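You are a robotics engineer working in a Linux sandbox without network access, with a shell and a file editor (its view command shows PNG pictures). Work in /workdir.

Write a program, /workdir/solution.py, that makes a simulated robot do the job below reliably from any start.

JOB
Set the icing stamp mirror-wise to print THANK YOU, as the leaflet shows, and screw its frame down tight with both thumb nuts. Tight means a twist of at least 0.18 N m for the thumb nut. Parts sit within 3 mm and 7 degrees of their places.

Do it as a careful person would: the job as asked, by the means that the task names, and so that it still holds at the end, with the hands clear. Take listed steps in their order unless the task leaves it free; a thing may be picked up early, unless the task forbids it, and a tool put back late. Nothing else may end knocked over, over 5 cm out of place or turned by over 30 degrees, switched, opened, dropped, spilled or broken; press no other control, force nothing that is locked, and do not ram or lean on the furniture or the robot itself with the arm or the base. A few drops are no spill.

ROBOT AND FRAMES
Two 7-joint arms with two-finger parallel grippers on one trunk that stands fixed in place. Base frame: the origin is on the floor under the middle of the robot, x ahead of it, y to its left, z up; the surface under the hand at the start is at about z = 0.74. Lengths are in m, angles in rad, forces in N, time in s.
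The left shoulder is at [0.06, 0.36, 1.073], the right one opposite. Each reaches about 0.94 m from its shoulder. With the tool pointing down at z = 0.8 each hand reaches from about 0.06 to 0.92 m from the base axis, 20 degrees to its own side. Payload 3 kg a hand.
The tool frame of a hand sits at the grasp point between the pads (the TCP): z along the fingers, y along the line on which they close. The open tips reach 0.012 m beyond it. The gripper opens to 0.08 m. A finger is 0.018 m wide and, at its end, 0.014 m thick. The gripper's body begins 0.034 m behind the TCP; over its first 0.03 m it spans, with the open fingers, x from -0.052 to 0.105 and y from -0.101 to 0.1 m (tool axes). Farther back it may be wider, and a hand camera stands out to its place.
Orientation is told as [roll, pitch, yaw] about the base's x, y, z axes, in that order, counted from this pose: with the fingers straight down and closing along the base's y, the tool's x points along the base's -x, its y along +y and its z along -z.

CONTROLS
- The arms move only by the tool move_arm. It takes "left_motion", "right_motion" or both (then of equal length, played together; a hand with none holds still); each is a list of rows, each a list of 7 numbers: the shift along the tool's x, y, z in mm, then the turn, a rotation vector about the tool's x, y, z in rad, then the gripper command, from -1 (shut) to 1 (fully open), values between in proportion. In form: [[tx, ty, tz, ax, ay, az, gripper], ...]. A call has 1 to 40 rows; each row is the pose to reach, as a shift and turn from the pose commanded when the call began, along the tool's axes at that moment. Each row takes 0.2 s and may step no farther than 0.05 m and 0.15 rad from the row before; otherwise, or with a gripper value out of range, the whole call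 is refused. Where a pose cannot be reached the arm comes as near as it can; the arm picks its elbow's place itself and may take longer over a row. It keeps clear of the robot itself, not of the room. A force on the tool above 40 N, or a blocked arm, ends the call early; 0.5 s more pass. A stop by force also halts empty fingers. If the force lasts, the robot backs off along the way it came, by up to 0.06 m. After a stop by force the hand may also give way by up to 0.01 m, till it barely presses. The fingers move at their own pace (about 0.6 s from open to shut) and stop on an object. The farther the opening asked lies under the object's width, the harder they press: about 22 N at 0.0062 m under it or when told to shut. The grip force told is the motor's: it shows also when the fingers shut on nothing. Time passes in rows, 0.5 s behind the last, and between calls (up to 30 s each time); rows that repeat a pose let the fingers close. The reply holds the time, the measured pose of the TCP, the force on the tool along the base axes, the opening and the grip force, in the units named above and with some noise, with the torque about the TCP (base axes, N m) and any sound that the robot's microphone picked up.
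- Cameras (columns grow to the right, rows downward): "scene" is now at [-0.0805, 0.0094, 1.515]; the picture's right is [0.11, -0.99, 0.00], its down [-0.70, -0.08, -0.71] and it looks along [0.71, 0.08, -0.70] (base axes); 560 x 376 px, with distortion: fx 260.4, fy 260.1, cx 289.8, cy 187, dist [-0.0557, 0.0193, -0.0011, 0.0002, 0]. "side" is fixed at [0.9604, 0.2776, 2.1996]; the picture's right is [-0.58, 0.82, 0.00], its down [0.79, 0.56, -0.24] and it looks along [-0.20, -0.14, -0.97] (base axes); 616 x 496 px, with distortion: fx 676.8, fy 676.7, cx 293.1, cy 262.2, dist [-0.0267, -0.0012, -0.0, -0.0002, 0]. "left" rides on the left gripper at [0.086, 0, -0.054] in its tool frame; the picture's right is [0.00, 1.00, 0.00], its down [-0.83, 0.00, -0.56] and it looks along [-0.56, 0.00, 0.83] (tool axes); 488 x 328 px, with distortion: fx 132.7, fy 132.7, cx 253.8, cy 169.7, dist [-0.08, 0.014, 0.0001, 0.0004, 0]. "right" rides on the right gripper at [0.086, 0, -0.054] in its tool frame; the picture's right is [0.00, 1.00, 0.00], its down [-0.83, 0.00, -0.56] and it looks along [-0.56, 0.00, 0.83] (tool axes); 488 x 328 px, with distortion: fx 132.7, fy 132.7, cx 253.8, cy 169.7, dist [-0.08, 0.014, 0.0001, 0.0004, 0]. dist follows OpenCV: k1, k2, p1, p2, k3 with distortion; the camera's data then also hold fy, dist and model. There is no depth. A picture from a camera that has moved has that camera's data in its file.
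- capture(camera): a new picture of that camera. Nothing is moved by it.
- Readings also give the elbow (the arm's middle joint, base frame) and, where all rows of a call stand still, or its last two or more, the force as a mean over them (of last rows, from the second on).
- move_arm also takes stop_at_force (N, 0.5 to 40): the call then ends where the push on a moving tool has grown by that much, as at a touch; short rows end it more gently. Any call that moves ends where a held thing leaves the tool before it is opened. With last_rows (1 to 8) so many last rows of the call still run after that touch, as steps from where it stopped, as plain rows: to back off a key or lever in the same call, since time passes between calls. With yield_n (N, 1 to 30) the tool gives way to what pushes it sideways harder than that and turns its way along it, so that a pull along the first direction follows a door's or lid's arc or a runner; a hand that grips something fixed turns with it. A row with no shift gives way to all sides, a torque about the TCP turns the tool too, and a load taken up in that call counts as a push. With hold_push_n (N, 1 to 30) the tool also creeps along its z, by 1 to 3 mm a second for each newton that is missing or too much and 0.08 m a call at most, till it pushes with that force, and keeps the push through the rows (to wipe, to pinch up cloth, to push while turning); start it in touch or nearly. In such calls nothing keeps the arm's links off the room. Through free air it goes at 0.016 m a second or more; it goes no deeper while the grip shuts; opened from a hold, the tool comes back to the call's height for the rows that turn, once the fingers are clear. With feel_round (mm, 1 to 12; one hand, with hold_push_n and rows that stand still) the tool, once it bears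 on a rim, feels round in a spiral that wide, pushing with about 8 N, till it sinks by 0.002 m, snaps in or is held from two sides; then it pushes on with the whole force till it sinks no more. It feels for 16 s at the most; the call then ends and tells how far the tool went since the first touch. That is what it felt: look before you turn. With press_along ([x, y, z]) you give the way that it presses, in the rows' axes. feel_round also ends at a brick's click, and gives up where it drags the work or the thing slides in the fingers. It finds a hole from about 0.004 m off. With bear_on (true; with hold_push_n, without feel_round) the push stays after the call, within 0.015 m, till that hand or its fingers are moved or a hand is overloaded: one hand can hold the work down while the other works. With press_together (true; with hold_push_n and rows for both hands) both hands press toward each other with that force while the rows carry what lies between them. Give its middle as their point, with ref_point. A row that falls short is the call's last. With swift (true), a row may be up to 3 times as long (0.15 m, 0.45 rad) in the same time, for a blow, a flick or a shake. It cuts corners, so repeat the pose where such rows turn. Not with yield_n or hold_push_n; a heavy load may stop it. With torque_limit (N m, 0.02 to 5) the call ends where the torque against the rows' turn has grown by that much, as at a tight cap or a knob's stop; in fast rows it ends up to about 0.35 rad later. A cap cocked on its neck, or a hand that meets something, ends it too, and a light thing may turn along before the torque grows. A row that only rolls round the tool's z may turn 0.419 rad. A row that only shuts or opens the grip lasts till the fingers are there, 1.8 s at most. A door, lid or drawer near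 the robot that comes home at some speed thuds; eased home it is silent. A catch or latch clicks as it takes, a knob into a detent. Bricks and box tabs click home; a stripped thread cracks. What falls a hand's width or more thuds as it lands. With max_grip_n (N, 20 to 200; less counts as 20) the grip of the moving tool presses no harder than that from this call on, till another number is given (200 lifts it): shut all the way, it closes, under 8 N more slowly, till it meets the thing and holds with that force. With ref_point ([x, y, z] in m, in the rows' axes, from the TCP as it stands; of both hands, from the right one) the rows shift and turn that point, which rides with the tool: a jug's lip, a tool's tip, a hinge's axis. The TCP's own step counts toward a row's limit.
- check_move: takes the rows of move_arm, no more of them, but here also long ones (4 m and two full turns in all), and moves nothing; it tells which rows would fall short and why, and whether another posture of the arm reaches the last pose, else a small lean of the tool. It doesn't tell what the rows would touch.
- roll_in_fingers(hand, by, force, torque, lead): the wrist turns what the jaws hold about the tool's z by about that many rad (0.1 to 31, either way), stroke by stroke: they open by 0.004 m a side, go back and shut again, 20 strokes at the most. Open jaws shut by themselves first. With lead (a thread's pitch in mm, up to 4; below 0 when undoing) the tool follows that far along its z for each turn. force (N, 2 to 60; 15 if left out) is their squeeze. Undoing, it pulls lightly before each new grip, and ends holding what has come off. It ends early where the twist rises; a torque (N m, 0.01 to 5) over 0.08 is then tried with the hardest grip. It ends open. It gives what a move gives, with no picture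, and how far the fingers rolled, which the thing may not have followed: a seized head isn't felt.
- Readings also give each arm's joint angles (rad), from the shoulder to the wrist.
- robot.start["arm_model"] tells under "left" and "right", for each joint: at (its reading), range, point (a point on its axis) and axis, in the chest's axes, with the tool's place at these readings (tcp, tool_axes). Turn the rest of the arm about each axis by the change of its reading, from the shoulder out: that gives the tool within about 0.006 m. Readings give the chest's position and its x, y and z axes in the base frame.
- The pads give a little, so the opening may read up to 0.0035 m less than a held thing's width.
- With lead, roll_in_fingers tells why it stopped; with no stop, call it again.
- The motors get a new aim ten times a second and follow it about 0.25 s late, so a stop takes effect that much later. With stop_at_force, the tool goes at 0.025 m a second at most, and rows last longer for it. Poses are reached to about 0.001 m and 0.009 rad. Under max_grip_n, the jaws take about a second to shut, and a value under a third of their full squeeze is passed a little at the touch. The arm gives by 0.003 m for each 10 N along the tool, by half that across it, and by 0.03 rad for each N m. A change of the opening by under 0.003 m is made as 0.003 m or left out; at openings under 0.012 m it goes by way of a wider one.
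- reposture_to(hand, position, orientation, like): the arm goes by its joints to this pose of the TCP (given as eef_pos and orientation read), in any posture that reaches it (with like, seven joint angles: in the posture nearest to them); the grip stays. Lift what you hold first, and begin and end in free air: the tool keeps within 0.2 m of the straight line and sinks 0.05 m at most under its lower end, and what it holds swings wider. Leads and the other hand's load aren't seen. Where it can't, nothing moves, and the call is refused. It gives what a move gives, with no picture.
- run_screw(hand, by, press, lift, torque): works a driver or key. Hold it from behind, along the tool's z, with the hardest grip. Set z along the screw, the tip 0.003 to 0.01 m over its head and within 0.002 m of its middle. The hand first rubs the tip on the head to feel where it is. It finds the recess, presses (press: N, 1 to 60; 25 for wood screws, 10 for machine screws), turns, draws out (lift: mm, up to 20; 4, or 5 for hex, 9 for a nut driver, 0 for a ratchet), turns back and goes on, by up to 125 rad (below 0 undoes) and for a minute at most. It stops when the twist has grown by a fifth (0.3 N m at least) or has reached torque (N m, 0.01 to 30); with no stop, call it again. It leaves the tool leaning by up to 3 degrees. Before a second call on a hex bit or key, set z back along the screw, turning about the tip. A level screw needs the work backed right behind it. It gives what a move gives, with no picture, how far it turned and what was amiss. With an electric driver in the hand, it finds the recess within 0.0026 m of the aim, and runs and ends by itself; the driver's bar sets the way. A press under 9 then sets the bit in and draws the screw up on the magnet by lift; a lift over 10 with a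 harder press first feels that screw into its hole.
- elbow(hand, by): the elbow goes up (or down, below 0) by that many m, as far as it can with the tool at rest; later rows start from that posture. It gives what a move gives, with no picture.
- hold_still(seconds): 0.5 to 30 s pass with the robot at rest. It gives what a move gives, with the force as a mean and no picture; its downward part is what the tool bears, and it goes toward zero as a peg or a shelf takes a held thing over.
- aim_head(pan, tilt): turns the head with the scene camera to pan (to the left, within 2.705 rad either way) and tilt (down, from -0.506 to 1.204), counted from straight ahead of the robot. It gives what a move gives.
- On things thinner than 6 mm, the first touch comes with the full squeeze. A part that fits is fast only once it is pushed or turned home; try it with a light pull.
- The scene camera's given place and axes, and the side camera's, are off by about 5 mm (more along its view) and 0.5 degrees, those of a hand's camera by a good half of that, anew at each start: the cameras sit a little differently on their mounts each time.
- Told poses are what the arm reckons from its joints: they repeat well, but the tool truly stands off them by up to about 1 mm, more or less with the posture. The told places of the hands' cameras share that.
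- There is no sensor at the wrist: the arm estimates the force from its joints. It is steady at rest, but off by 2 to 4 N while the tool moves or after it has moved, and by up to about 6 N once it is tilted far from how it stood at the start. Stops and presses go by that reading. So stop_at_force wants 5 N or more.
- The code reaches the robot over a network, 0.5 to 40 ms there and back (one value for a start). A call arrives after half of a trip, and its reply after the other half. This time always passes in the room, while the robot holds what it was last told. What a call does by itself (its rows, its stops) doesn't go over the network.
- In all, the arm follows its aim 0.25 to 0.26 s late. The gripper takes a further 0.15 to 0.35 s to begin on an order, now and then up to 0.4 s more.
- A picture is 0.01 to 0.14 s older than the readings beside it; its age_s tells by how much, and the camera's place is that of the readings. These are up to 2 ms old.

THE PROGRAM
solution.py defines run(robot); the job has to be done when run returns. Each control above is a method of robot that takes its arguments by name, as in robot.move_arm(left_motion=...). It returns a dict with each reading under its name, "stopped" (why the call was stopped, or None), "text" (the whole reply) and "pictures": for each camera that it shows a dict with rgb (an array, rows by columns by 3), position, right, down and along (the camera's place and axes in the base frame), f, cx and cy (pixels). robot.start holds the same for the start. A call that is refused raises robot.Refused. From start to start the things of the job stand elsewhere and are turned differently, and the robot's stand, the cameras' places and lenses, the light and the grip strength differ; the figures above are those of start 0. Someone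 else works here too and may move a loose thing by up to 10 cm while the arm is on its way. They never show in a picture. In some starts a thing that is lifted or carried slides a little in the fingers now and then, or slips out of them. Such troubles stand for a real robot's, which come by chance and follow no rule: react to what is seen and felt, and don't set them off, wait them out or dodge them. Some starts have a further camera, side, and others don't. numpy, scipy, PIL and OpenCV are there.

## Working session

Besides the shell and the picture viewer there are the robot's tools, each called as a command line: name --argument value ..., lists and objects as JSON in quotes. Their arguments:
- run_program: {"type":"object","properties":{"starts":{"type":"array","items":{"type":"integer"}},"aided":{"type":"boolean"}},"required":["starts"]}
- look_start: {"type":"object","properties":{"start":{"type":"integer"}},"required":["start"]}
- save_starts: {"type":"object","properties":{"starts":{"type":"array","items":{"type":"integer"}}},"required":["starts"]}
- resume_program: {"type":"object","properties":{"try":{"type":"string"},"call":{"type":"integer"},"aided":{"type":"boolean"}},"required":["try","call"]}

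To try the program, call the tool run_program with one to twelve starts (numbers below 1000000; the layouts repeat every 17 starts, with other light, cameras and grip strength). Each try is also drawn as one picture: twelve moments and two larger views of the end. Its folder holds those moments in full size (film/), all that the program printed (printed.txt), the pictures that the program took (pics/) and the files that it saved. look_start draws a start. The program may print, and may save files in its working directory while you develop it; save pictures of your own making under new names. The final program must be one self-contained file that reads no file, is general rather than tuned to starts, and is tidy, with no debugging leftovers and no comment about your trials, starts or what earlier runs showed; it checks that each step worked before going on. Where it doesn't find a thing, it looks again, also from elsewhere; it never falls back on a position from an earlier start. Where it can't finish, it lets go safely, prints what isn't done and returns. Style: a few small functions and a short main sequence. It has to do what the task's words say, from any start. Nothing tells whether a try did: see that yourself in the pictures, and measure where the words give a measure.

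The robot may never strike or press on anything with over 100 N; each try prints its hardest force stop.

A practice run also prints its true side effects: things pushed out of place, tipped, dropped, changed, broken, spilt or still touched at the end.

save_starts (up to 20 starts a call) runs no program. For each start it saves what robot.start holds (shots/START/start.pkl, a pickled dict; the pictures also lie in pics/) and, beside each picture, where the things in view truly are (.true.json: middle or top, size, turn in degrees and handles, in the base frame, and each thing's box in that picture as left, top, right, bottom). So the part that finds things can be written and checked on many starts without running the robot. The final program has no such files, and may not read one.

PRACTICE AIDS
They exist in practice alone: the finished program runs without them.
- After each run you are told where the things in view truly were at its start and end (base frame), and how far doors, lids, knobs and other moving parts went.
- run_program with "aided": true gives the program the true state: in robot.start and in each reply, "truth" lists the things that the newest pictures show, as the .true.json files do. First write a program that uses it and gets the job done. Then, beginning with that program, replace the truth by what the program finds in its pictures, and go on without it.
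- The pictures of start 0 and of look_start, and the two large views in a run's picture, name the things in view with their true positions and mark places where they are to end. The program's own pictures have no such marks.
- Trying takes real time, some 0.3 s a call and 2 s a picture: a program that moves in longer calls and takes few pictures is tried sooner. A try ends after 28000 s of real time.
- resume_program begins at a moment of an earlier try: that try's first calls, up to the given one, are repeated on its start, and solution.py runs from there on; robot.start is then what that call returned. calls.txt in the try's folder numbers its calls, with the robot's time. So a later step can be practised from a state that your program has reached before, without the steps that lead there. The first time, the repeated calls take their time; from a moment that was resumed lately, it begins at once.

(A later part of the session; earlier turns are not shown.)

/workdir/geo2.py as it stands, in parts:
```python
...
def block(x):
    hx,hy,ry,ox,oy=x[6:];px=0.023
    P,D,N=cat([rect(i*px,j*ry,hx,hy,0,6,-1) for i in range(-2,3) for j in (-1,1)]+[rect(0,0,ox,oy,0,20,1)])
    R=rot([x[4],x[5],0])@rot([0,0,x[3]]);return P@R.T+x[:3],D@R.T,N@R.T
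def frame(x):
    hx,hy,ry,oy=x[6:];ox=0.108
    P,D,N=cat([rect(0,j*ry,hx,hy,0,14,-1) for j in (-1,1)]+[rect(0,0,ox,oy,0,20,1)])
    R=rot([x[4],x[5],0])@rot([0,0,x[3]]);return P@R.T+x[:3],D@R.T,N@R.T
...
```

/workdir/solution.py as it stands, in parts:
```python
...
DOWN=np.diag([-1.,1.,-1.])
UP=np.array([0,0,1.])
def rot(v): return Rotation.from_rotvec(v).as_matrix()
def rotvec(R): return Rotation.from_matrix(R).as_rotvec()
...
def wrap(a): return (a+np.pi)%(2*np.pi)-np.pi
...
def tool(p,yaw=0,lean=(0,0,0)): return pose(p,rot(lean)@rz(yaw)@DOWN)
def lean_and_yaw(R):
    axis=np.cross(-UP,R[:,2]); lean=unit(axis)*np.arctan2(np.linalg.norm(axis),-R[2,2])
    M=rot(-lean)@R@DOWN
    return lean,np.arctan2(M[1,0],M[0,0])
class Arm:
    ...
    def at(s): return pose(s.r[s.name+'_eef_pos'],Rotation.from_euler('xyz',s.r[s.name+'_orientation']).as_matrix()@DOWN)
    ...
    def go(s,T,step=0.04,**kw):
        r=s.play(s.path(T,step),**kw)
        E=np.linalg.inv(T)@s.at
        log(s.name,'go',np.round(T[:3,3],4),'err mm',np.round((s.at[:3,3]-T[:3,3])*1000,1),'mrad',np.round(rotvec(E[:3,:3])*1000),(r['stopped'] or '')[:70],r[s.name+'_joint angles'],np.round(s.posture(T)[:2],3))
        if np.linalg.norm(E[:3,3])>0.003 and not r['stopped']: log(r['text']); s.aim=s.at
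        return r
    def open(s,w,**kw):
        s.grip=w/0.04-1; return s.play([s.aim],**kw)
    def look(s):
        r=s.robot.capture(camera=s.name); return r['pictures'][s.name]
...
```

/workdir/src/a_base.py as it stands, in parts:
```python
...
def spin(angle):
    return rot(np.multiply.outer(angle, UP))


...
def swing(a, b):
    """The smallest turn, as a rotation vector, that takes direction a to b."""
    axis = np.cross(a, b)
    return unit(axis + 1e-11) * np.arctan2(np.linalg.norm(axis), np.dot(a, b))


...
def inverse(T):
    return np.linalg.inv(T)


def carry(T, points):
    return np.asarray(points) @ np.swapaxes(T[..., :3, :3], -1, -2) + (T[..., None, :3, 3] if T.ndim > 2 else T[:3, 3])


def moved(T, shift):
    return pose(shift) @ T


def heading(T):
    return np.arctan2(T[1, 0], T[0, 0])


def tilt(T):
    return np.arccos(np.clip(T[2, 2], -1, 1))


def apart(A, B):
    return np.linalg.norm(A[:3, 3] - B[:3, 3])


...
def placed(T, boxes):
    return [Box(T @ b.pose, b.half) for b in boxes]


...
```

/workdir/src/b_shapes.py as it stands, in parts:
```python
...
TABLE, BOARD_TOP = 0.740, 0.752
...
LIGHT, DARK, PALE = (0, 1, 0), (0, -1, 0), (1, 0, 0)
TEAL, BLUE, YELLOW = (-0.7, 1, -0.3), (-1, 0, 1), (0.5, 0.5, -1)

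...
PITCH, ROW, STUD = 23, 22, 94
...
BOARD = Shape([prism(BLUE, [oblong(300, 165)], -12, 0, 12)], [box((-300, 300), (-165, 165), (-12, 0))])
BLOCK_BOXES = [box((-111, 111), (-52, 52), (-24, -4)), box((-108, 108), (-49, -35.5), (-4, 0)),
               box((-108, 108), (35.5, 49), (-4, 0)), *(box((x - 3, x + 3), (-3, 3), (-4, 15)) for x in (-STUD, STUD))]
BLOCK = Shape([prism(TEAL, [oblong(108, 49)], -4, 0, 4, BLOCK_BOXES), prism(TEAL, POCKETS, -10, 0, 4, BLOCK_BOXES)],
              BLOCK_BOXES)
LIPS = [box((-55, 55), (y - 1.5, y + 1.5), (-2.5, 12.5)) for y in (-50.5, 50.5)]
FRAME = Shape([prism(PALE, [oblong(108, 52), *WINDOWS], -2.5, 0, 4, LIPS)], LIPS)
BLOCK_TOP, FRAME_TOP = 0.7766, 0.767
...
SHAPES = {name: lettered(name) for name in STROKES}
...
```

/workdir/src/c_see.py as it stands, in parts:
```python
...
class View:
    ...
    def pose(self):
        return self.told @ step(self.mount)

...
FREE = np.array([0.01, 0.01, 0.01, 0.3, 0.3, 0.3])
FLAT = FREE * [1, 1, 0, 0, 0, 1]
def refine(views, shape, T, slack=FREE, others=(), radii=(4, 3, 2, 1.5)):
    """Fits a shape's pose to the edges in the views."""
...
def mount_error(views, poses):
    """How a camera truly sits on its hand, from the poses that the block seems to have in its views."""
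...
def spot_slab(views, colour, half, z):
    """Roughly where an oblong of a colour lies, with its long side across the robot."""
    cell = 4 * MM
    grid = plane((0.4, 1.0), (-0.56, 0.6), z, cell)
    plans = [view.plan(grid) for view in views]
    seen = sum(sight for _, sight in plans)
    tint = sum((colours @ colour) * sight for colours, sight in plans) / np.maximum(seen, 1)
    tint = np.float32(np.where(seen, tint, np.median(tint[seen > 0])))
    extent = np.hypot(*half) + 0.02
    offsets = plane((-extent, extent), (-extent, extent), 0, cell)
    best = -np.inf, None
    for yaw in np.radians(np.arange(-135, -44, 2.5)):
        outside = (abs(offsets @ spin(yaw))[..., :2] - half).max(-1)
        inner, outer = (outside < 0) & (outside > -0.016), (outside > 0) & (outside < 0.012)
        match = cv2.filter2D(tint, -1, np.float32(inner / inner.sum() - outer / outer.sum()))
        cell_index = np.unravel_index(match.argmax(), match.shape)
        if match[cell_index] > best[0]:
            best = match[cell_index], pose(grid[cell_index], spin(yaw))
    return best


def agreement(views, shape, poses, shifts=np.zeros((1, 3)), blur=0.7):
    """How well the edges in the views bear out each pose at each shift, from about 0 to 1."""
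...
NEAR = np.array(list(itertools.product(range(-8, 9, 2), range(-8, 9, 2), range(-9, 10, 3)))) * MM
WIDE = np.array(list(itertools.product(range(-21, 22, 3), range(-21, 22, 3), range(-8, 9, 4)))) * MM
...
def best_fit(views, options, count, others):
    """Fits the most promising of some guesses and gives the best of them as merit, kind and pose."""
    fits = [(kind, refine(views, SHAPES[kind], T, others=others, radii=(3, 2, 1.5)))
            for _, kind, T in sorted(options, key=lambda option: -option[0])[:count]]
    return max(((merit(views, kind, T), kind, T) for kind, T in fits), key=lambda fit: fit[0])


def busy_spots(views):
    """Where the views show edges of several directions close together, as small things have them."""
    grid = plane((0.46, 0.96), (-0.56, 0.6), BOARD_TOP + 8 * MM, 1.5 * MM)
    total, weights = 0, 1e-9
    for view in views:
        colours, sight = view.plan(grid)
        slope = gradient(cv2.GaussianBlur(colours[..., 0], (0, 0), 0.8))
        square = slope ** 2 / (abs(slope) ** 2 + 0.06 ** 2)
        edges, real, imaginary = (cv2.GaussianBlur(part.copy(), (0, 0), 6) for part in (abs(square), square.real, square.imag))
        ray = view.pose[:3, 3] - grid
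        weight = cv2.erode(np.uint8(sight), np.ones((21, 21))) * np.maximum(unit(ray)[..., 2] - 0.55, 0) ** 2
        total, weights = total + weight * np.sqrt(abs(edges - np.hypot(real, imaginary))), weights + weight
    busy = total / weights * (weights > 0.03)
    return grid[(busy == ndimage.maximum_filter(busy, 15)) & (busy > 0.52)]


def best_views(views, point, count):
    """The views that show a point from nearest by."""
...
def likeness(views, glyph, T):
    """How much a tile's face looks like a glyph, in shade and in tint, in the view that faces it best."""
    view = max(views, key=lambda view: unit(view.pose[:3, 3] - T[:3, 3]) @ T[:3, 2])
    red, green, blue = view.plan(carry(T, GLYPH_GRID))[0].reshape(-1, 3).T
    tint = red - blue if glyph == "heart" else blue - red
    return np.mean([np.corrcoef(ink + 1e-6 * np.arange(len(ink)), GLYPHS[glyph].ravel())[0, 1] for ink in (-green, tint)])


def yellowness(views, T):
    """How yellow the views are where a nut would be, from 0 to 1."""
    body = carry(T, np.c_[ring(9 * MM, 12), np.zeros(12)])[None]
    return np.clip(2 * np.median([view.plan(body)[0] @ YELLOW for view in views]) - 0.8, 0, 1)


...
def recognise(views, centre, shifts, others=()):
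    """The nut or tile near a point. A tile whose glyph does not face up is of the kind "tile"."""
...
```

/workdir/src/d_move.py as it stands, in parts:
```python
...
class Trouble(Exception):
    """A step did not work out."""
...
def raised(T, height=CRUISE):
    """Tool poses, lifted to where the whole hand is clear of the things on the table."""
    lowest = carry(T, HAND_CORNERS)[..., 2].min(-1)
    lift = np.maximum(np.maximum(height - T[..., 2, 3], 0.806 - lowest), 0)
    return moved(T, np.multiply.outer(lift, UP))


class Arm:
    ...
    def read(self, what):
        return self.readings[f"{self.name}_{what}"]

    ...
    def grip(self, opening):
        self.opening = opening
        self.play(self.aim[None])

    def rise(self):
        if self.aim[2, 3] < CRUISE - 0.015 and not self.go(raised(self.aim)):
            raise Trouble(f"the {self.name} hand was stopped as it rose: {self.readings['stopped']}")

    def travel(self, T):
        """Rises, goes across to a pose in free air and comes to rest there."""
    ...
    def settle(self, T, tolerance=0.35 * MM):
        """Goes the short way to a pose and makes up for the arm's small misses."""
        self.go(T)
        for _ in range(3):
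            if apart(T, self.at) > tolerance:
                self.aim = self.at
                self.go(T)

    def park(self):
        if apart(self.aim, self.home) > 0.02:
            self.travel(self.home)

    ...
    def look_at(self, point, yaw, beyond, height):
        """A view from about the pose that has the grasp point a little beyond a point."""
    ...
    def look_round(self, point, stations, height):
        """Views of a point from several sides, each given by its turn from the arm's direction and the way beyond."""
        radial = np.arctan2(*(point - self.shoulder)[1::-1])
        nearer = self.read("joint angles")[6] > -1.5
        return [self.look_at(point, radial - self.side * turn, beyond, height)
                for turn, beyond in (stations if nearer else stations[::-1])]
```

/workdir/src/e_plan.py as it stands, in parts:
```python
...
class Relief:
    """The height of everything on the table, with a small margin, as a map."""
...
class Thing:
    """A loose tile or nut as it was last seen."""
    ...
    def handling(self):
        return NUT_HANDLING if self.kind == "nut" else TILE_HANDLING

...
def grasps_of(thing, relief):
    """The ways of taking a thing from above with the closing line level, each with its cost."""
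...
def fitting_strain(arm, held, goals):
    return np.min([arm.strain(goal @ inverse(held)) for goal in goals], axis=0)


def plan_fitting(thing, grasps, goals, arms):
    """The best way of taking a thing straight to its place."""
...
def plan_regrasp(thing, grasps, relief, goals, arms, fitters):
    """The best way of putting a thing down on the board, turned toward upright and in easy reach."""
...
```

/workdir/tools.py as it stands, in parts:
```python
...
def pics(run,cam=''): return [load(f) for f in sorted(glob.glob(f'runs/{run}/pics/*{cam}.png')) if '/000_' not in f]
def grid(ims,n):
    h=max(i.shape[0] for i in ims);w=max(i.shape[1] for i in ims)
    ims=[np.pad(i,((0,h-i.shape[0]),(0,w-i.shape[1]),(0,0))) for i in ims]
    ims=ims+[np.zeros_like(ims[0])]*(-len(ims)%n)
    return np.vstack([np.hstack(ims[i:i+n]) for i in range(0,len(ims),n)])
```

```bash
cd /workdir; cat > src/f_scene.py <<'E'


# ---------------------------------------------------------------- keeping track of the table

LOOSE_COUNT = 12
SURE, LIKELY, POSSIBLE = 0.75, 0.55, 0.4  # Merits of a fit.
SURVEY = [(-0.18, 0.1, 0), (-0.18, 0.3, 0), (-0.04, 0.3, 0), (-0.04, 0.1, 0),
          (0.07, 0.1, np.pi), (0.07, 0.3, np.pi), (0.18, 0.3, np.pi), (0.18, 0.1, np.pi)]
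CLOSE_UPS = [(0, 0.015), (2.1, 0.015), (np.pi, 0.08), (4.2, 0.015)]
ROUND_SLAB = [(-np.pi / 2, 0.04), (0, 0.03), (np.pi / 2, 0.04), (np.pi, 0.05)]
FRAME_SEAT = pose(2.9 * MM * UP)
PLATE = box((-108, 108), (-52, 52), (-2.5, 0))


class Scene:
    """The arms, and where everything was last seen."""

    def __init__(self, robot):
        self.arms = [Arm(robot, "left"), Arm(robot, "right")]
        self.board = self.block = self.frame = self.frame_rest = None
        self.loose, self.fitted, self.framed = [], [], False

    def use(self, arm):
        """Clears the table for one arm, which then comes first in the list."""
        self.arms.sort(key=lambda other: other is not arm)
        self.arms[1].park()
        return arm

    def arm_on(self, side):
        return max(self.arms, key=lambda arm: arm.side * side)

    def fitted_boxes(self):
        return [solid for kind, seat in self.fitted for solid in placed(self.block @ seat, SHAPES[kind].boxes)]

    def boxes(self, without=None):
        boxes = placed(self.block, BLOCK_BOXES) + placed(self.frame, [PLATE, *LIPS]) + self.fitted_boxes()
        return boxes + [solid for thing in self.loose if thing is not without
                        for solid in placed(thing.pose, SHAPES[thing.kind].boxes)]

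    def boxes_round(self, point, without=None):
        return [solid for solid in self.boxes(without)
                if np.linalg.norm(solid.pose[:3, 3] - point) < 0.05 + solid.half.max()]

    def relief(self, thing, without=None):
        """The table, with room kept for the leaflet that slopes up behind the board, and for the walls."""
        behind = max(0.2, carry(inverse(self.board), thing.pose[:3, 3])[1] + 0.024)
        leaflet = self.board @ pose([0, behind, TABLE - BOARD_TOP], rot([np.radians(52), 0, 0]))
        walls = [box((x - 50, x + 50), (-400, 400), (0, 400)) for x in (-600, 600)]
        return Relief(self.boxes(without) + placed(self.board, BOARD.boxes + walls) + placed(self.frame_rest, [PLATE])
                      + placed(self.block, [PLATE]) + placed(leaflet, [box((-600, 600), (10, 400), (-10, 0))]))

    def ground(self, point):
        """About the height on which something rests at a point."""
        for slab in (self.frame, self.block, self.frame_rest):
            if (abs(carry(inverse(slab), point)[:2]) < PLATE.half[:2]).all():
                return slab[2, 3]
        return (TABLE + BOARD_TOP) / 2

    def locate_block(self, views):
        if self.framed:
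            self.frame = locate(views, FRAME, self.frame, self.fitted_boxes())
            self.block = self.frame @ inverse(FRAME_SEAT)
        else:
            self.block = locate(views, BLOCK, self.block, self.fitted_boxes())

    def known(self, point, without=None):
        places = [thing.pose for thing in self.loose if thing is not without] + [self.block @ seat for _, seat in self.fitted]
        return any(np.linalg.norm((T[:3, 3] - point)[:2]) < 0.016 for T in places)


def locate(views, shape, T, others=(), slack=FLAT):
    """The pose of the board, the block or the frame, which has to be near the one given."""
    T = refine(views, shape, T, slack, others, radii=(8, 5, 3, 2, 1.5))
    if agreement(views, shape, T[None]).item() < 0.3:
        raise Trouble("a part of the stamp is not where it was seen")
    return T


def overview(scene, shift):
    """Finds the board, the block and the frame from high up."""
    views = [scene.use(arm).look_at([0.58 - shift, (0.15 - shift) * arm.side], 0, 0, 1.02) for arm in list(scene.arms)]
    scene.board = locate(views, BOARD, spot_slab(views, BLUE, (0.3, 0.165), BOARD_TOP))
    if scene.framed:
        scene.frame = spot_slab(views, STEEL, PLATE.half[:2], BLOCK_TOP + FRAME_SEAT[2, 3])
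    else:
        scene.block = spot_slab(views, TEAL, (0.108, 0.049), BLOCK_TOP)
        scene.frame = scene.frame_rest = locate(views, FRAME, spot_slab(views, STEEL, PLATE.half[:2], FRAME_TOP))
    scene.locate_block(views)


def calibrate(scene, arm):
    """Measures how the camera sits on a hand, from views of the block from all sides."""
    views = scene.use(arm).look_round(scene.block[:3, 3], ROUND_SLAB, CRUISE)
    arm.mount += mount_error(views, [locate([view], BLOCK, locate([view], BLOCK, scene.block, slack=FREE), slack=FREE) for view in views])
    scene.locate_block(views)


def settled(views, merit, kind, T, others):
    """A fit, made exact by knowing that a thing which is nearly level stands flat on the board or the table."""
    if kind == "nut" and T[2, 2] < 0:
        T = T @ pose(rotation=DOWN)
    if tilt(T) < 0.22:
        half = 5.5 * MM if kind == "nut" else 10 * MM
        foot = T[2, 3] - half
        level = min((TABLE, BOARD_TOP), key=lambda z: abs(z - foot)) if foot < BOARD_TOP + 6 * MM else foot
        T = refine(views, SHAPES[kind], pose([*T[:2, 3], level + half], spin(heading(T))), FLAT, others, radii=(2, 1.5))
    return Thing(merit, kind, T)


def notice(scene, views):
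    """Looks in the views for the tiles and nuts that are missing."""
    for spot in sorted(busy_spots(views), key=lambda spot: scene.ground(spot) > BOARD_TOP):
        if sum(thing.merit > LIKELY for thing in scene.loose) + len(scene.fitted) >= LOOSE_COUNT:
            break
        centre = np.r_[spot[:2], scene.ground(spot) + 11 * MM]
        close = best_views(views, centre, 4)
        if len(close) > 1 and not scene.known(centre):
            others = scene.boxes_round(centre)
            thing = settled(close, *recognise(close, centre, WIDE, others), others)
            if thing.merit > POSSIBLE and not scene.known(thing.pose[:3, 3]):
                scene.loose.append(thing)


def survey(scene, shift):
    """Looks over the whole table from near by, and takes stock of the tiles and nuts."""
    views = [scene.use(arm).look_at(scene.board[:2, 3] + [x + shift, (y + shift) * arm.side], yaw, 0.086, 0.875)
             for arm in list(scene.arms) for x, y, yaw in SURVEY]
    scene.board = locate(views, BOARD, scene.board)
    if not scene.framed:
        scene.frame = scene.frame_rest = locate(views, FRAME, scene.frame)
    closes = [best_views(views, thing.pose[:3, 3], 4) for thing in scene.loose]
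    scene.loose = [thing for thing, close in zip(scene.loose, closes)
                   if close and best_fit(close, [(0, thing.kind, thing.pose)], 1, ())[0] > LIKELY]
    notice(scene, views)


def examine(scene, arm, thing):
    """Looks at a thing from several sides. Gives what is there now, if anything."""
    centre = thing.pose[:3, 3]
    views = scene.use(arm).look_round(centre, CLOSE_UPS[:4 if thing.kind == "tile" else 3], max(0.825, centre[2] + 0.055))
    scene.loose.remove(thing)
    others = scene.boxes_round(centre)
    fit = recognise(views, centre, NEAR, others)
    if fit[0] < LIKELY:
        fit = max(fit, recognise(views, centre, WIDE, others), key=lambda fit: fit[0])
    thing = settled(views, *fit, others)
    if thing.merit > POSSIBLE and not scene.known(thing.pose[:3, 3]):
        scene.loose.append(thing)
        return thing
    notice(scene, views)
    return None


def find(scene, kind, goals):
    """A loose thing of a kind, just examined, or else a tipped tile that may turn out to be it."""
    def handiness(arm):
        reach = np.linalg.norm(thing.pose[:3, 3] - arm.shoulder)
        return 200 * max(reach - 0.84, 0) + min(fitting_strain(arm, thing.fitting_holds, goals).min(), 2) + reach

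    def promising(thing):
        return thing.kind == kind or (thing.kind == "tile" and kind != "nut")

    for shift in (0, 0.04, -0.04):
        tried = []
        while options := [thing for thing in scene.loose if thing not in tried and (promising(thing) or thing.merit < SURE or shift)]:
            thing = max(options, key=lambda thing: (thing.kind == kind, promising(thing), thing.merit))
            thing = examine(scene, min(scene.arms, key=handiness), thing)
            if thing and promising(thing):
                return thing
            tried.append(thing)
            if not thing and not any(other.kind == kind for other in scene.loose) or len(tried) > 2 * LOOSE_COUNT:
                break
        overview(scene, shift)
        survey(scene, shift)
    raise Trouble(f"the {kind} was not found")
E
cat > src/g_job.py <<'E'


# ---------------------------------------------------------------- the job

# The rows as the leaflet shows them, from the robot's left: the far one first.
TYPE = [(glyph, pose([PITCH * (k - 2) * MM, ROW * row * MM, 5.4 * MM]))
        for row, glyphs in ((1, "K N A H T"), (-1, "heart U O Y heart")) for k, glyph in enumerate(glyphs.split())]
IN_HAND = np.array([3 * MM, 0.3 * MM, 3 * MM, 0.005, 0.2, 0.005])
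NUDGES = np.array([(0, 0), (1, 0), (-1, 0), (0, 1), (0, -1)]) * 1.3 * MM


def seats_of(kind, seat):
    """A seat on the block, and its half turn if the thing looks the same that way round."""
    return [seat, seat @ pose(rotation=spin(np.pi))][:2 if kind in ("H", "N", "O") else 1]


def take(arm, grasp):
    """Grips a thing and gives its pose in the tool frame."""
    arm.opening = grasp.opening
    arm.travel(raised(grasp.tool))
    if not arm.go(grasp.tool, stop_at_force=12) and apart(arm.at, grasp.tool) > 4 * MM:
        raise Trouble("the fingers met something on their way down")
    arm.settle(grasp.tool, MM)
    arm.grip(0)
    if arm.read("width") < grasp.width / 2:
        raise Trouble("the fingers shut on nothing")
    return moved(grasp.held, carry(inverse(arm.at), grasp.tool[:3, 3]) * [1, 0, 1])


def holding(arm):
    return arm.opening == 0 and arm.read("width") > 1.5 * MM


def put_down(arm, thing, held, release):
    """Lets go of a thing on the board and notes how it will lie."""
    arm.travel(raised(release))
    arm.go(moved(release, 0.5 * MM * UP), stop_at_force=8)
    T, faces = arm.at @ held, thing.handling.faces
    face = T[:3, :3] @ faces[np.argmax(faces @ T[2, :3])]
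    thing.pose = pose([*T[:2, 3], BOARD_TOP + 0.009], rot(swing(face, UP)) @ T[:3, :3])
    arm.grip(arm.read("width") + 16 * MM)
    arm.rise()


def fit(scene, arm, thing, held, seats):
    """Lowers the thing in the hand into its seat on the block and lets go."""
    seat = min(seats, key=lambda seat: arm.strain(scene.block @ seat @ inverse(held)))
    arm.travel(raised(scene.block @ seat @ inverse(held)))
    view = arm.look()
    slip = inverse(arm.at @ held) @ refine([view], SHAPES[thing.kind], arm.at @ held, IN_HAND, radii=(5, 3, 2, 1.5))
    if np.linalg.norm(slip[:3, 3]) > 2.5 * MM or tilt(slip) > 0.1:
        held[:] = held @ slip
        raise Trouble(f"the {thing.kind} has slid in the fingers")
    view.blinds += placed(arm.at @ held, SHAPES[thing.kind].boxes)
    scene.locate_block([view])
    goal = scene.block @ seat @ inverse(held)
    for nudge in NUDGES:
        aim = goal @ pose([*nudge, 0])
        if not arm.go(moved(aim, 8 * MM * UP), stop_at_force=10):
            break
        arm.settle(moved(aim, 8 * MM * UP))
        arm.go(moved(aim, -0.5 * MM * UP), stop_at_force=12)
        if holding(arm) and arm.at[2, 3] < goal[2, 3] + 2 * MM:
            thing.pose = scene.block @ seat
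            arm.grip(arm.read("width") + 8 * MM)
            return arm.rise()
    raise Trouble(f"the {thing.kind} did not go into its place")


def seated(scene, thing, seats):
    return any(apart(thing.pose, scene.block @ seat) < 2 * MM and tilt(thing.pose) < 0.1 and (
        thing.kind == "nut" or abs(wrap(heading(thing.pose) - heading(scene.block @ seat))) < 0.1) for seat in seats)


def check_seat(scene, arm, thing, seats):
    """Looks at a thing that was just let go of in its seat."""
    view = arm.look()
    scene.locate_block([view])
    others = scene.boxes_round(thing.pose[:3, 3], thing)
    thing.pose = refine([view], SHAPES[thing.kind], thing.pose, FLAT, others)
    looks_right = yellowness([view], thing.pose) if thing.kind == "nut" else likeness([view], thing.kind, thing.pose)
    return looks_right > 0.5 and seated(scene, thing, seats)


def let_go(arm):
    """Frees a hand. What it holds is first lowered till it rests."""
    if holding(arm):
        arm.go(pose([*arm.aim[:2, 3], TABLE + 0.016], arm.aim[:3, :3]), stop_at_force=8)
    arm.grip(max(arm.opening, arm.read("width") + 10 * MM, 0.03))
    arm.rise()


def handle(scene, thing, kind, seats, fitters):
    """Takes a thing to its seat if one grasp will do, else to a better place. Tells whether it is seated."""
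    goals = [scene.block @ seat for seat in seats]
    grasps, relief = grasps_of(thing, scene.relief(thing)), scene.relief(thing, without=thing)
    plan = plan_fitting(thing, grasps, goals, [arm for arm in scene.arms if arm in fitters])
    if thing.kind != kind or plan.cost > 15:
        regrasp = plan_regrasp(thing, grasps, relief, goals, scene.arms, fitters)
        plan = regrasp if thing.kind != kind or regrasp.cost < plan.cost else plan
    if plan.cost > 200:
        raise Trouble(f"the {kind} lies where it cannot be gripped")
    arm = scene.use(plan.arm)
    held = take(arm, plan.grasp)
    try:
        if plan.release is not None:
            put_down(arm, thing, held, plan.release)
            return False
        fit(scene, arm, thing, held, seats)
    except Trouble:
        thing.pose = pose([*arm.at[:2, 3], scene.ground(arm.at[:3, 3]) + 0.011])
        if holding(arm):
            grasp = Grasps(*(np.array([column]) for column in plan.grasp._replace(held=held)))
            put_down(arm, thing, held, plan_regrasp(thing, grasp, relief, goals, [arm], fitters).release)
        raise
    return check_seat(scene, arm, thing, seats)


def bring(scene, kind, seat, fitters):
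    """Gets a tile or a nut into its seat on the block, with as many looks and regrasps as it takes."""
    seats, troubles = seats_of(kind, seat), []
    for _ in range(16):
        thing = find(scene, kind, [scene.block @ seat for seat in seats])
        try:
            if (thing.kind == kind and seated(scene, thing, seats)) or handle(scene, thing, kind, seats, fitters):
                scene.loose.remove(thing)
                scene.fitted.append((kind, seat))
                return
        except Trouble as trouble:
            troubles.append(trouble)
            let_go(scene.arms[0])
            if len(troubles) % 3 == 0:
                overview(scene, 0)
                survey(scene, 0.02)
    raise Trouble(str(troubles[-1]) if troubles else f"the {kind} could not be turned upright")


def draw_block_near(scene):
    """Slides the block toward the robot till every pocket is in reach of an upright hand."""
    def strain(block):
        holds = Thing(0, "tile", None).fitting_holds
        return max(min(fitting_strain(arm, holds, [block @ seat]).min() for arm in scene.arms) for _, seat in TYPE)

    for _ in range(3):
        if strain(scene.block @ pose([0, 3 * MM, 0])) == 0:
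            return
        gap = -carry(inverse(scene.block) @ scene.frame, CORNERS * PLATE.half)[:, 1].max() - 0.052
        ways = np.arange(0, max(min(gap - 0.006, 0.04), MM), MM)
        way = min(ways, key=lambda way: strain(scene.block @ pose([0, 8 * MM - way, 0])))
        if way < 2 * MM:
            return
        arm = scene.use(scene.arm_on(scene.block[1, 3]))
        hook = tool([0, -ROW * MM, 9.3 * MM], np.pi / 2)
        arm.opening = 0.0775
        arm.travel(raised(scene.block @ hook))
        scene.locate_block([arm.look()])
        if arm.go(scene.block @ hook, stop_at_force=8):
            arm.go(scene.block @ moved(hook, [0, -way - 4 * MM, 0]), stop_at_force=15)
            scene.block = pose([*(arm.at @ inverse(moved(hook, [0, -4 * MM, 0])))[:2, 3], BLOCK_TOP], scene.block[:3, :3])
            arm.go(scene.block @ hook)
        arm.rise()
        scene.locate_block([arm.look()])


def prepare(scene):
    overview(scene, 0)
    for arm in list(scene.arms):
        calibrate(scene, arm)
    draw_block_near(scene)
    survey(scene, 0)


def run(robot):
    scene = Scene(robot)
    prepare(scene)
    for glyph, seat in TYPE:
        bring(scene, glyph, seat, list(scene.arms))
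    for arm in scene.arms:
        arm.park()
E
python - <<'E'
s=open('/workdir/src/b_shapes.py').read()
s=s.replace('TEAL, BLUE, YELLOW = (-0.7, 1, -0.3), (-1, 0, 1), (0.5, 0.5, -1)','TEAL, BLUE, YELLOW, STEEL = (-0.7, 1, -0.3), (-1, 0, 1), (0.5, 0.5, -1), (1, 0.5, -1)')
open('/workdir/src/b_shapes.py','w').write(s)
s=open('/workdir/src/c_see.py').read()
s=s.replace('''pose(grid[cell_index], spin(yaw))
    return best
''','''pose(grid[cell_index], spin(yaw))
    return best[1]
''')
s=s.replace('''    return grid[(busy == ndimage.maximum_filter(busy, 15)) & (busy > 0.52)]''','''    peaks = (busy == ndimage.maximum_filter(busy, 15)) & (busy > 0.5)
    return grid[peaks][np.argsort(-busy[peaks])]''')
open('/workdir/src/c_see.py','w').write(s)
E
cat > z_dev.py <<'E'


# ================================================================ development only
import pickle, time, traceback, functools
np.set_printoptions(suppress=True, linewidth=220, precision=2)
_log = open('log.txt', 'w'); _S = {'truth': {}, 'views': [], 'tag': '', 'calls': 0, 't': 0}
def log(*a): print('[%d %.0fs]' % (_S['calls'], _S['t']), *a, file=_log, flush=True)
def fmt(T): return '(%.1f %.1f %.1f yaw %.1f tilt %.1f)' % (*(T[:3, 3] * 1e3), np.degrees(heading(T)), np.degrees(tilt(T)))
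def ftool(T):
    l, y = lean_and_yaw(T); return '(%.1f %.1f %.1f yaw %.1f lean %.0f)' % (*(T[:3, 3] * 1e3), np.degrees(y), np.degrees(l @ spin(y)[:, 1]))
def true_near(p, word=''):
    L = [t for t in _S.get('last', []) if (word in t['name'] if word else 'tile' in t['name'] or 'nut' in t['name'])]
    if not L: return ''
    t = min(L, key=lambda t: np.linalg.norm(np.array(t['centre']) - p))
    return 'TRUE %s d=%s yaw %s tilt %s' % (t['name'], ((np.array(t['centre']) - p) * 1e3).round(1), t['yaw'], t['tilt'])
class Proxy:
    def __init__(s, robot): s._r = robot; s.start = robot.start; s.Refused = robot.Refused
    def __getattr__(s, name):
        f = getattr(s._r, name)
        def g(**kw):
            r = f(**kw); _S['calls'] += 1; _S['t'] = r.get('t', _S['t'])
            if name == 'capture' and 'truth' in r: _S['last'] = r['truth']
            extra = [l for l in r.get('text', '').split('\n') if not l.startswith(('left', 'right', 'chest', 'head', 't:'))]
            if name != 'capture' and (r.get('stopped') or extra): log('   ', name, extra)
            return r
        return g
def hook(owner, name, before=None, after=None):
    get = (lambda: globals()[name]) if owner is None else (lambda: getattr(owner, name))
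    try: f = get()
    except (KeyError, AttributeError): return
    @functools.wraps(f)
    def g(*a, **k):
        if before: before(*a, **k)
        try: r = f(*a, **k)
        except Trouble as e:
            if not getattr(e, 'told', 0): log('TROUBLE in', name, e); e.told = 1
            raise
        if after: after(r, *a, **k)
        return r
    globals().__setitem__(name, g) if owner is None else setattr(owner, name, g)
def tag(t): _S['tag'] = t
def keep_view(v, arm):
    _S['views'].append(dict(rgb=np.uint8(v.rgb), told=v.told, focus=v.focus, centre=v.centre, lens=v.lens, mount=arm.mount, blinds=[tuple(b) for b in v.blinds],
                            tag=_S['tag'], hand=arm.name, at=arm.at, width=arm.read('width'), truth=_S.get('last'), call=_S['calls']))
def state(scene, note):
    pickle.dump(dict(board=scene.board, block=scene.block, frame=scene.frame, frame_rest=scene.frame_rest, fitted=list(scene.fitted), framed=scene.framed,
                     loose=[(t.merit, t.kind, t.pose) for t in scene.loose], arms=[(a.name, a.mount, a.opening, a.aim, a.eye) for a in scene.arms]), open('state_%d.pkl' % _S['calls'], 'wb'))
    log('STATE', note)
def restore(robot, path):
    d = pickle.loads(path); pics = robot.start.setdefault('pictures', {})
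    for h in ('left', 'right'):
        pics.setdefault(h, {'position': np.zeros(3)})
    robot.start.setdefault('arm_model', {h: {'point': [None, [0.06, y, 0]]} for h, y in (('left', .36), ('right', -.36))})
    if 'left_eef_pos' not in robot.start: robot.start.update(robot.hold_still(seconds=0.5), pictures=pics)
    scene = Scene(robot)
    for k in ('board', 'block', 'frame', 'frame_rest', 'fitted', 'framed'): setattr(scene, k, d[k])
    scene.loose = [Thing(*t) for t in d['loose']]; A = {a.name: a for a in scene.arms}; scene.arms = [A[a[0]] for a in d['arms']]
    for a, (_, m, o, aim, eye) in zip(scene.arms, d['arms']): a.mount, a.opening, a.aim, a.eye = m, o, aim, eye
    return scene
def show(t): return '%s %.2f %s' % (t.kind, t.merit, fmt(t.pose)) if t else 'nothing'
hook(Arm, 'look', after=keep_view)
hook(Arm, 'travel'); hook(Arm, 'rise')
hook(None, 'overview', lambda *a: tag('overview'), lambda r, s, *a: log('overview', fmt(s.board), fmt(s.block), fmt(s.frame)))
hook(None, 'calibrate', lambda *a: tag('calibrate'), lambda r, s, arm: log('mount', arm.name, arm.mount * 1e3, fmt(s.block), true_near(s.block[:3, 3], 'block')))
hook(None, 'draw_block_near', lambda *a: tag('draw'), lambda r, s: log('drawn', fmt(s.block), true_near(s.block[:3, 3], 'block')))
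hook(None, 'survey', lambda *a: (tag('survey'), log('survey')))
hook(None, 'notice', after=lambda r, s, v: log('loose', ' '.join('%s:%.2f(%.0f,%.0f)' % (t.kind, t.merit, *t.pose[:2, 3] * 1e3) for t in s.loose)))
hook(None, 'examine', lambda s, arm, t: tag('examine ' + t.kind), lambda r, s, arm, t: log('examine', arm.name, t.kind, '->', show(r), true_near((r or t).pose[:3, 3])))
hook(None, 'plan_fitting', after=lambda r, *a: r.cost > 8 and log(' fitting cost %.1f' % r.cost))
hook(None, 'plan_regrasp', after=lambda r, *a: log(' regrasp cost %.1f' % r.cost, r.arm.name, ftool(r.release)))
hook(None, 'take', lambda arm, g: log(' take', arm.name, ftool(g.tool), 'open %.0f cost %.1f' % (g.opening * 1e3, g.cost)), lambda r, arm, g: log(' held', r[:3, 3] * 1e3, 'width', arm.read('width'), arm.read('gripper_force')))
hook(None, 'fit', lambda s, arm, t, *a: tag('fit ' + t.kind))
hook(None, 'check_seat', lambda s, arm, t, *a: tag('check ' + t.kind), lambda r, s, arm, t, seats: log(' check', r, fmt(inverse(s.block) @ t.pose), true_near(t.pose[:3, 3])))
hook(None, 'bring', lambda s, k, *a: state(s, 'bring ' + k))
hook(None, 'find'); hook(None, 'handle'); hook(None, 'put_down')
hook(None, 'locate', after=lambda r, v, shape, T, *a, **k: _S['tag'].split()[0] not in ('calibrate',) and log('  locate', [n for n in ('BOARD', 'BLOCK', 'FRAME') if globals()[n] is shape][0], len(v), '%.2f' % agreement(v, shape, r[None]).item(), 'moved', (r[:3, 3] - T[:3, 3]) * 1e3, '%.2f' % np.degrees(heading(r) - heading(T))))
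def _ref(r, v, shape, T, slack=None, *a, **k):
    if slack is IN_HAND: log('  in hand', (inverse(T) @ r)[:3, 3] * 1e3, np.degrees(rotvec((inverse(T) @ r)[:3, :3])), '%.2f' % agreement(v, shape, r[None]).item())
hook(None, 'refine', after=_ref)
def _go(r, arm, T, **k):
    if k and (not r or _S['tag'].split()[0] in ('fit', 'draw', 'frame', 'screw')): log('  go', r, ftool(T), 'err', (arm.at[:3, 3] - T[:3, 3]) * 1e3, 'F', arm.read('contact_force'))
hook(Arm, 'go', after=_go)
_run = run
def run(robot):
    t0 = time.time()
    try: globals().get('experiment', _run)(Proxy(robot))
    except Exception: log(traceback.format_exc()); print(traceback.format_exc()[-600:])
    log('END real %.0f cpu %.0f pictures %d' % (time.time() - t0, time.process_time(), len(_S['views'])))
    for v in _S['views']: v['rgb'] = cv2.imencode('.png', v['rgb'])[1]
    pickle.dump(_S['views'], open('views.pkl', 'wb'))
E
cat > build.sh <<'E'
#!/bin/sh
# build.sh final | dev [experiment.py]
cd /workdir
if [ "$1" = final ]; then cat src/*.py > solution.py; else cat src/*.py z_dev.py $2 > solution.py; fi
python -c "compile(open('solution.py').read(),'s','exec')" && wc -l solution.py
E
chmod +x build.sh; ./build.sh dev; cat t2.out t7.out; df -h /workdir | tail -1
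```

```text
1264 solution.py
1 N 0 ok N 0.94 [-1.8 -1.2 -1.6] 0.6 1
1 A 102 ok tile 0.58 [-3.4 -1.4 -2.4] 75.1 179
4 A 90 ok tile 0.77 [0.7 1.8 3.1] -2.5 8
7 T 102 ok tile 0.59 [-4.2  1.  -2.3] 66.4 -178
9 N 102 ok tile 0.59 [-3.   1.5 -1.6] 73.8 1
12 H 102 ok tile 0.57 [-0.5 -2.2  2.1] -1.0 0
12 A 0 ok A 0.97 [ 0.5 -1.2  3. ] 1.7 0
0 77
[[ 0.85  0.18 -1.57  0.04  1.83]
 [ 0.94  0.27 -0.9   0.35  2.03]
 [ 1.12  0.75 -0.14  1.04  2.12]
 [ 1.27  1.57  0.82  3.97  2.24]
 [ 1.33  2.19  3.03  5.95  2.29]]
1 7
[[ 0.69  0.24 -1.34  0.32  2.09]
 [ 0.69  0.34 -1.27  0.35  2.1 ]
 [ 0.95  1.04 -0.66  1.66  2.17]
 [ 1.11  2.    0.39  2.32  2.27]
 [ 1.12  2.14  0.44  2.46  2.3 ]]
2 18
[[ 0.57  0.39 -2.42  0.42  2.01]
 [ 0.58  0.48 -2.29  0.6   2.03]
 [ 0.72  1.01 -0.24  1.9   2.12]
 [ 0.85  3.78  2.28 74.02  2.24]
 [ 0.87  4.29  3.12 75.12  2.24]]
3 33
[[ 0.82  0.09 -1.74  0.46  0.11]
 [ 0.86  0.27 -0.59  0.97  0.11]
 [ 0.91  0.79  0.36  3.31  0.12]
 [ 0.93  1.52  0.93  6.06  0.13]
 [ 0.93  1.56  1.15  6.68  0.13]]
0 17 60 [(0.48, 'tile', 1, 'T', 0, 11), (0.52, 'N', 0, 'N', 0, 10)] [(0.19, 'tile', [0.86, -0.21, 0.75]), (0.17, 'tile', [0.56, 0.41, 0.76])] WRONG []
1 20 69 [(0.63, 'N', 1, 'N', 0, 10), (0.63, 'tile', 1, 'tile', 102, 11)] [(0.27, 'tile', [0.93, -0.3, 0.76]), (0.25, 'tile', [0.94, -0.33, 0.75])] WRONG []
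/dev/vda        252G  2.3G   79G   3% /
```

run_program --starts '[15]' --aided true

```text
start 15: the program ran to its end; ended at 188 s after 93 calls; force stops 0; side effects: panel door leaf is still touched; picture: runs/016_start15/film.png
truly, at the start (base frame, m): stamp block middle [0.757, 0.009, 0.771], turned -89.0 degrees; letter t tile middle [0.703, 0.207, 0.764], turned -103.0 degrees; letter h tile middle [0.603, -0.27, 0.764], turned 171.0 degrees; letter a tile middle [0.579, -0.218, 0.764], turned -131.0 degrees; letter n tile middle [0.53, 0.214, 0.764], turned -52.0 degrees; letter k tile middle [0.699, 0.16, 0.764], turned -111.0 degrees; heart tile middle [0.86, -0.016, 0.764], turned -121.0 degrees; letter y tile middle [0.824, -0.279, 0.764], turned 2.0 degrees; letter o tile middle [0.627, 0.211, 0.764], turned -41.0 degrees; letter u tile middle [0.728, -0.326, 0.752], turned -159.0 degrees; heart tile middle [0.571, 0.275, 0.764], turned -162.0 degrees; stamp frame middle [0.602, 0.005, 0.771], turned -89.0 degrees; thumb nut middle [0.684, 0.303, 0.757], turned 170.0 degrees; thumb nut middle [0.66, -0.16, 0.757], turned 177.0 degrees; frame rest middle [0.602, 0.005, 0.758], turned -89.0 degrees; blue prep board middle [0.697, 0.007, 0.746], turned -89.0 degrees
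truly, at the end (base frame, m): stamp block middle [0.749, 0.008, 0.771], turned -89.0 degrees; letter t tile middle [0.703, 0.207, 0.764], turned -103.0 degrees; letter h tile middle [0.603, -0.27, 0.764], turned 171.0 degrees; letter a tile middle [0.579, -0.218, 0.764], turned -131.0 degrees; letter n tile middle [0.53, 0.214, 0.764], turned -52.0 degrees; letter k tile middle [0.755, 0.26, 0.764], turned -68.0 degrees; heart tile middle [0.86, -0.016, 0.764], turned -121.0 degrees; letter y tile middle [0.824, -0.279, 0.764], turned 2.0 degrees; letter o tile middle [0.627, 0.211, 0.764], turned -41.0 degrees; letter u tile middle [0.728, -0.326, 0.752], turned -159.0 degrees; heart tile middle [0.571, 0.275, 0.764], turned -162.0 degrees; stamp frame middle [0.602, 0.005, 0.771], turned -89.0 degrees; thumb nut middle [0.684, 0.303, 0.757], turned 170.0 degrees; thumb nut middle [0.66, -0.16, 0.757], turned 177.0 degrees; blue prep board middle [0.697, 0.007, 0.746], turned -89.0 degrees; frame rest middle [0.602, 0.005, 0.758], turned -89.0 degrees
truly, parts that move: door lever turns from 0 (shut) to 40 (open) degrees: -0 at the start, -0 to -0 on the way, -0 at the end; door turns from 0 (shut) to 100 (open) degrees: 0 at the start, 0 to 0 on the way, 0 at the end
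", line 653, in look_at
    self.travel(poses[np.argmin(10 * self.strain(poses) + ease + 20 * abs(turn))])
    ~~~~~~~~~~~^^^^^^^^^^^^^^^^^^^^^^^^^^^^^^^^^^^^^^^^^^^^^^^^^^^^^^^^^^^^^^^^^^^
  File "solution.py", line 1208, in g
    try: r = f(*a, **k)
             ~^^^^^^^^^
  File "solution.py", line 625, in travel
    raise Trouble(f"the {self.name} hand did not get to its place: {self.readings['stopped']}")
<run_path>.Trouble: the left hand did not get to its place: stopped in row 11 (left hand): the arm was blocked (forearm on something outside); the commanded pose is now the measured one
```

```bash
cd /workdir; cut -c1-260 runs/016_start15/log.txt | grep -v '^  \(File\|  \)' | head -70; cat t7.out
```

```text
[6 9s]   locate BOARD 2 0.86 moved [ 1.   -0.37  0.  ] 0.74
[6 9s]   locate FRAME 2 0.96 moved [-1.35 -0.03  0.  ] -1.17
[6 9s]   locate BLOCK 2 0.72 moved [-0.29 -1.2   0.  ] -1.14
[6 9s] overview (693.0 3.6 752.0 yaw -89.3 tilt 0.0) (751.7 6.8 776.6 yaw -88.6 tilt 0.0) (598.6 4.0 767.0 yaw -88.7 tilt 0.0)
[14 23s] mount right [-0.78  0.26 -3.65 -5.08  0.64  0.82] (756.4 8.7 776.6 yaw -88.7 tilt 0.0) TRUE stamp block d=[ 0.6  0.3 -5.6] yaw -89.0 tilt 0
[24 45s] mount left [ 0.85  0.88  1.59 -5.91  1.46  0.41] (756.8 8.8 776.6 yaw -89.2 tilt 0.0) TRUE stamp block d=[ 0.2  0.2 -5.6] yaw -89.0 tilt 0
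[27 53s]   locate BLOCK 1 0.80 moved [ 0.55 -0.14  0.  ] 0.00
[28 56s]   go True (735.3 8.4 785.9 yaw 0.8 lean 0) err [-0.34  0.73 -0.4 ] F [-0.8, 0.2, 2.7]
[29 57s]   go True (722.3 8.2 785.9 yaw 0.8 lean 0) err [-0.04  0.22 -0.5 ] F [0.2, -0.2, 0.5]
[32 58s]   locate BLOCK 1 0.79 moved [ 1.05 -0.99  0.  ] -0.50
[32 58s] drawn (749.3 7.6 776.6 yaw -89.7 tilt 0.0) TRUE stamp block d=[-0.3  0.4 -5.6] yaw -89.0 tilt 0
[32 58s] survey
[68 108s]   locate BOARD 16 0.77 moved [3.16 3.32 0.  ] 0.40
[68 108s]   locate FRAME 16 0.88 moved [1.89 1.7  0.  ] -0.12
[68 108s] loose H:0.86(602,-270) K:0.93(699,161) N:0.56(529,214) O:0.78(626,212) Y:0.70(823,-278) nut:0.87(660,-160) A:0.88(578,-218) nut:0.88(684,304) heart:1.05(570,275) heart:1.02(859,-16) T:0.75(703,208)
[68 108s] STATE bring K
[76 156s] examine left K -> K 1.17 (698.9 160.2 762.0 yaw -111.7 tilt 0.0) TRUE letter k tile d=[ 0.1 -0.2  2. ] yaw -111.0 tilt 0
[76 156s]  take left (698.9 160.2 772.0 yaw -111.7 lean 0) open 39 cost 2.7
[80 167s]  held [-0.22  0.   10.  ] width 0.0192 37.9
[83 170s]   in hand [1.02 0.09 0.5 ] [  0.03 -10.18  -0.09] 0.34
[83 170s] TROUBLE in fit the K has slid in the fingers
[83 170s]  regrasp cost 15.2 left (756.0 257.9 772.0 yaw -67.5 lean 8)
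[85 175s]   go True (756.0 257.9 772.5 yaw -67.5 lean 8) err [-0.35 -0.18  0.64] F [-1.0, -0.5, 2.8]
[93 188s]     move_arm ['the left forearm leant on something, up to 11 N', 'stops so far: 1', 'stopped in row 11 (left hand): the arm was blocked (forearm on something outside); the commanded pose is now the measured one']
[93 188s] TROUBLE in travel the left hand did not get to its place: stopped in row 11 (left hand): the arm was blocked (forearm on something outside); the commanded pose is now the measured one
[93 188s] Traceback (most recent call last):
<run_path>.Trouble: the left hand did not get to its place: stopped in row 11 (left hand): the arm was blocked (forearm on something outside); the commanded pose is now the measured one

[93 188s] END real 280 cpu 159 pictures 34
0 17 60 [(0.48, 'tile', 1, 'T', 0, 11), (0.52, 'N', 0, 'N', 0, 10)] [(0.19, 'tile', [0.86, -0.21, 0.75]), (0.17, 'tile', [0.56, 0.41, 0.76])] WRONG []
1 20 69 [(0.63, 'N', 1, 'N', 0, 10), (0.63, 'tile', 1, 'tile', 102, 11)] [(0.27, 'tile', [0.93, -0.3, 0.76]), (0.25, 'tile', [0.94, -0.33, 0.75])] WRONG []
2 21 69 [(0.52, 'tile', 2, 'Y', 0, 11), (0.65, 'H', 1, 'H', 0, 10)] [(0.28, 'tile', [0.93, 0.24, 0.76]), (0.2, 'tile', [0.91, 0.33, 0.77])] WRONG []
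3 18 62 [(0.53, 'U', 1, 'U', 0, 11), (0.54, 'tile', 2, 'tile', 90, 10)] [(0.26, 'tile', [0.53, 0.34, 0.75]), (0.17, 'tile', [0.57, -0.27, 0.76])] WRONG []
4 15 49 [(0.37, 'tile', 4, 'tile', 90, 11), (0.39, 'tile', 2, 'Y', 0, 10)] [(0.13, 'tile', [0.56, -0.32, 0.76]), (0.07, 'tile', [0.8, -0.09, 0.76])] WRONG []
5 16 55 [(0.32, 'tile', 2, 'N', 0, 11), (0.47, 'tile', 2, 'tile', 90, 10)] [(0.18, 'tile', [0.85, -0.31, 0.75]), (0.12, 'tile', [0.83, 0.33, 0.74])] WRONG []
6 14 54 [(0.45, 'tile', 2, 'tile', 102, 11), (0.67, 'Y', 1, 'Y', 0, 10)] [(0.1, 'tile', [0.55, -0.34, 0.75]), (0.0, 'nut', [0.51, 0.33, 0.75])] WRONG [(0.8, 'K', 51, 'K', 0, 7)]
7 17 95 [(0.4, 'H', 0, 'H', 0, 11), (0.54, 'tile', 1, 'tile', 102, 10)] [(0.25, 'tile', [0.52, 0.39, 0.76]), (0.18, 'tile', [0.52, -0.18, 0.76])] WRONG [(0.59, 'tile', 1, 'N', 0, 9)]
8 19 135 [(0.16, 'tile', 21, 'U', 0, 12), (0.49, 'Y', 1, 'Y', 0, 10)] [(0.24, 'tile', [0.94, 0.26, 0.77]), (0.16, 'tile', [0.75, -0.31, 0.76])] WRONG []
9 23 123 [(0.37, 'tile', 0, 'tile', 155, 11), (0.61, 'tile', 1, 'tile', 102, 10)] [(0.29, 'tile', [0.93, 0.03, 0.75]), (0.28, 'tile', [0.92, 0.01, 0.76])] WRONG [(0.85, 'K', 52, 'heart', 0, 6)]
10 19 66 [(0.29, 'tile', 30, 'U', 0, 11), (0.56, 'tile', 2, 'T', 0, 10)] [(0.29, 'tile', [0.68, -0.31, 0.74]), (0.19, 'tile', [0.61, -0.3, 0.76])] WRONG []
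```

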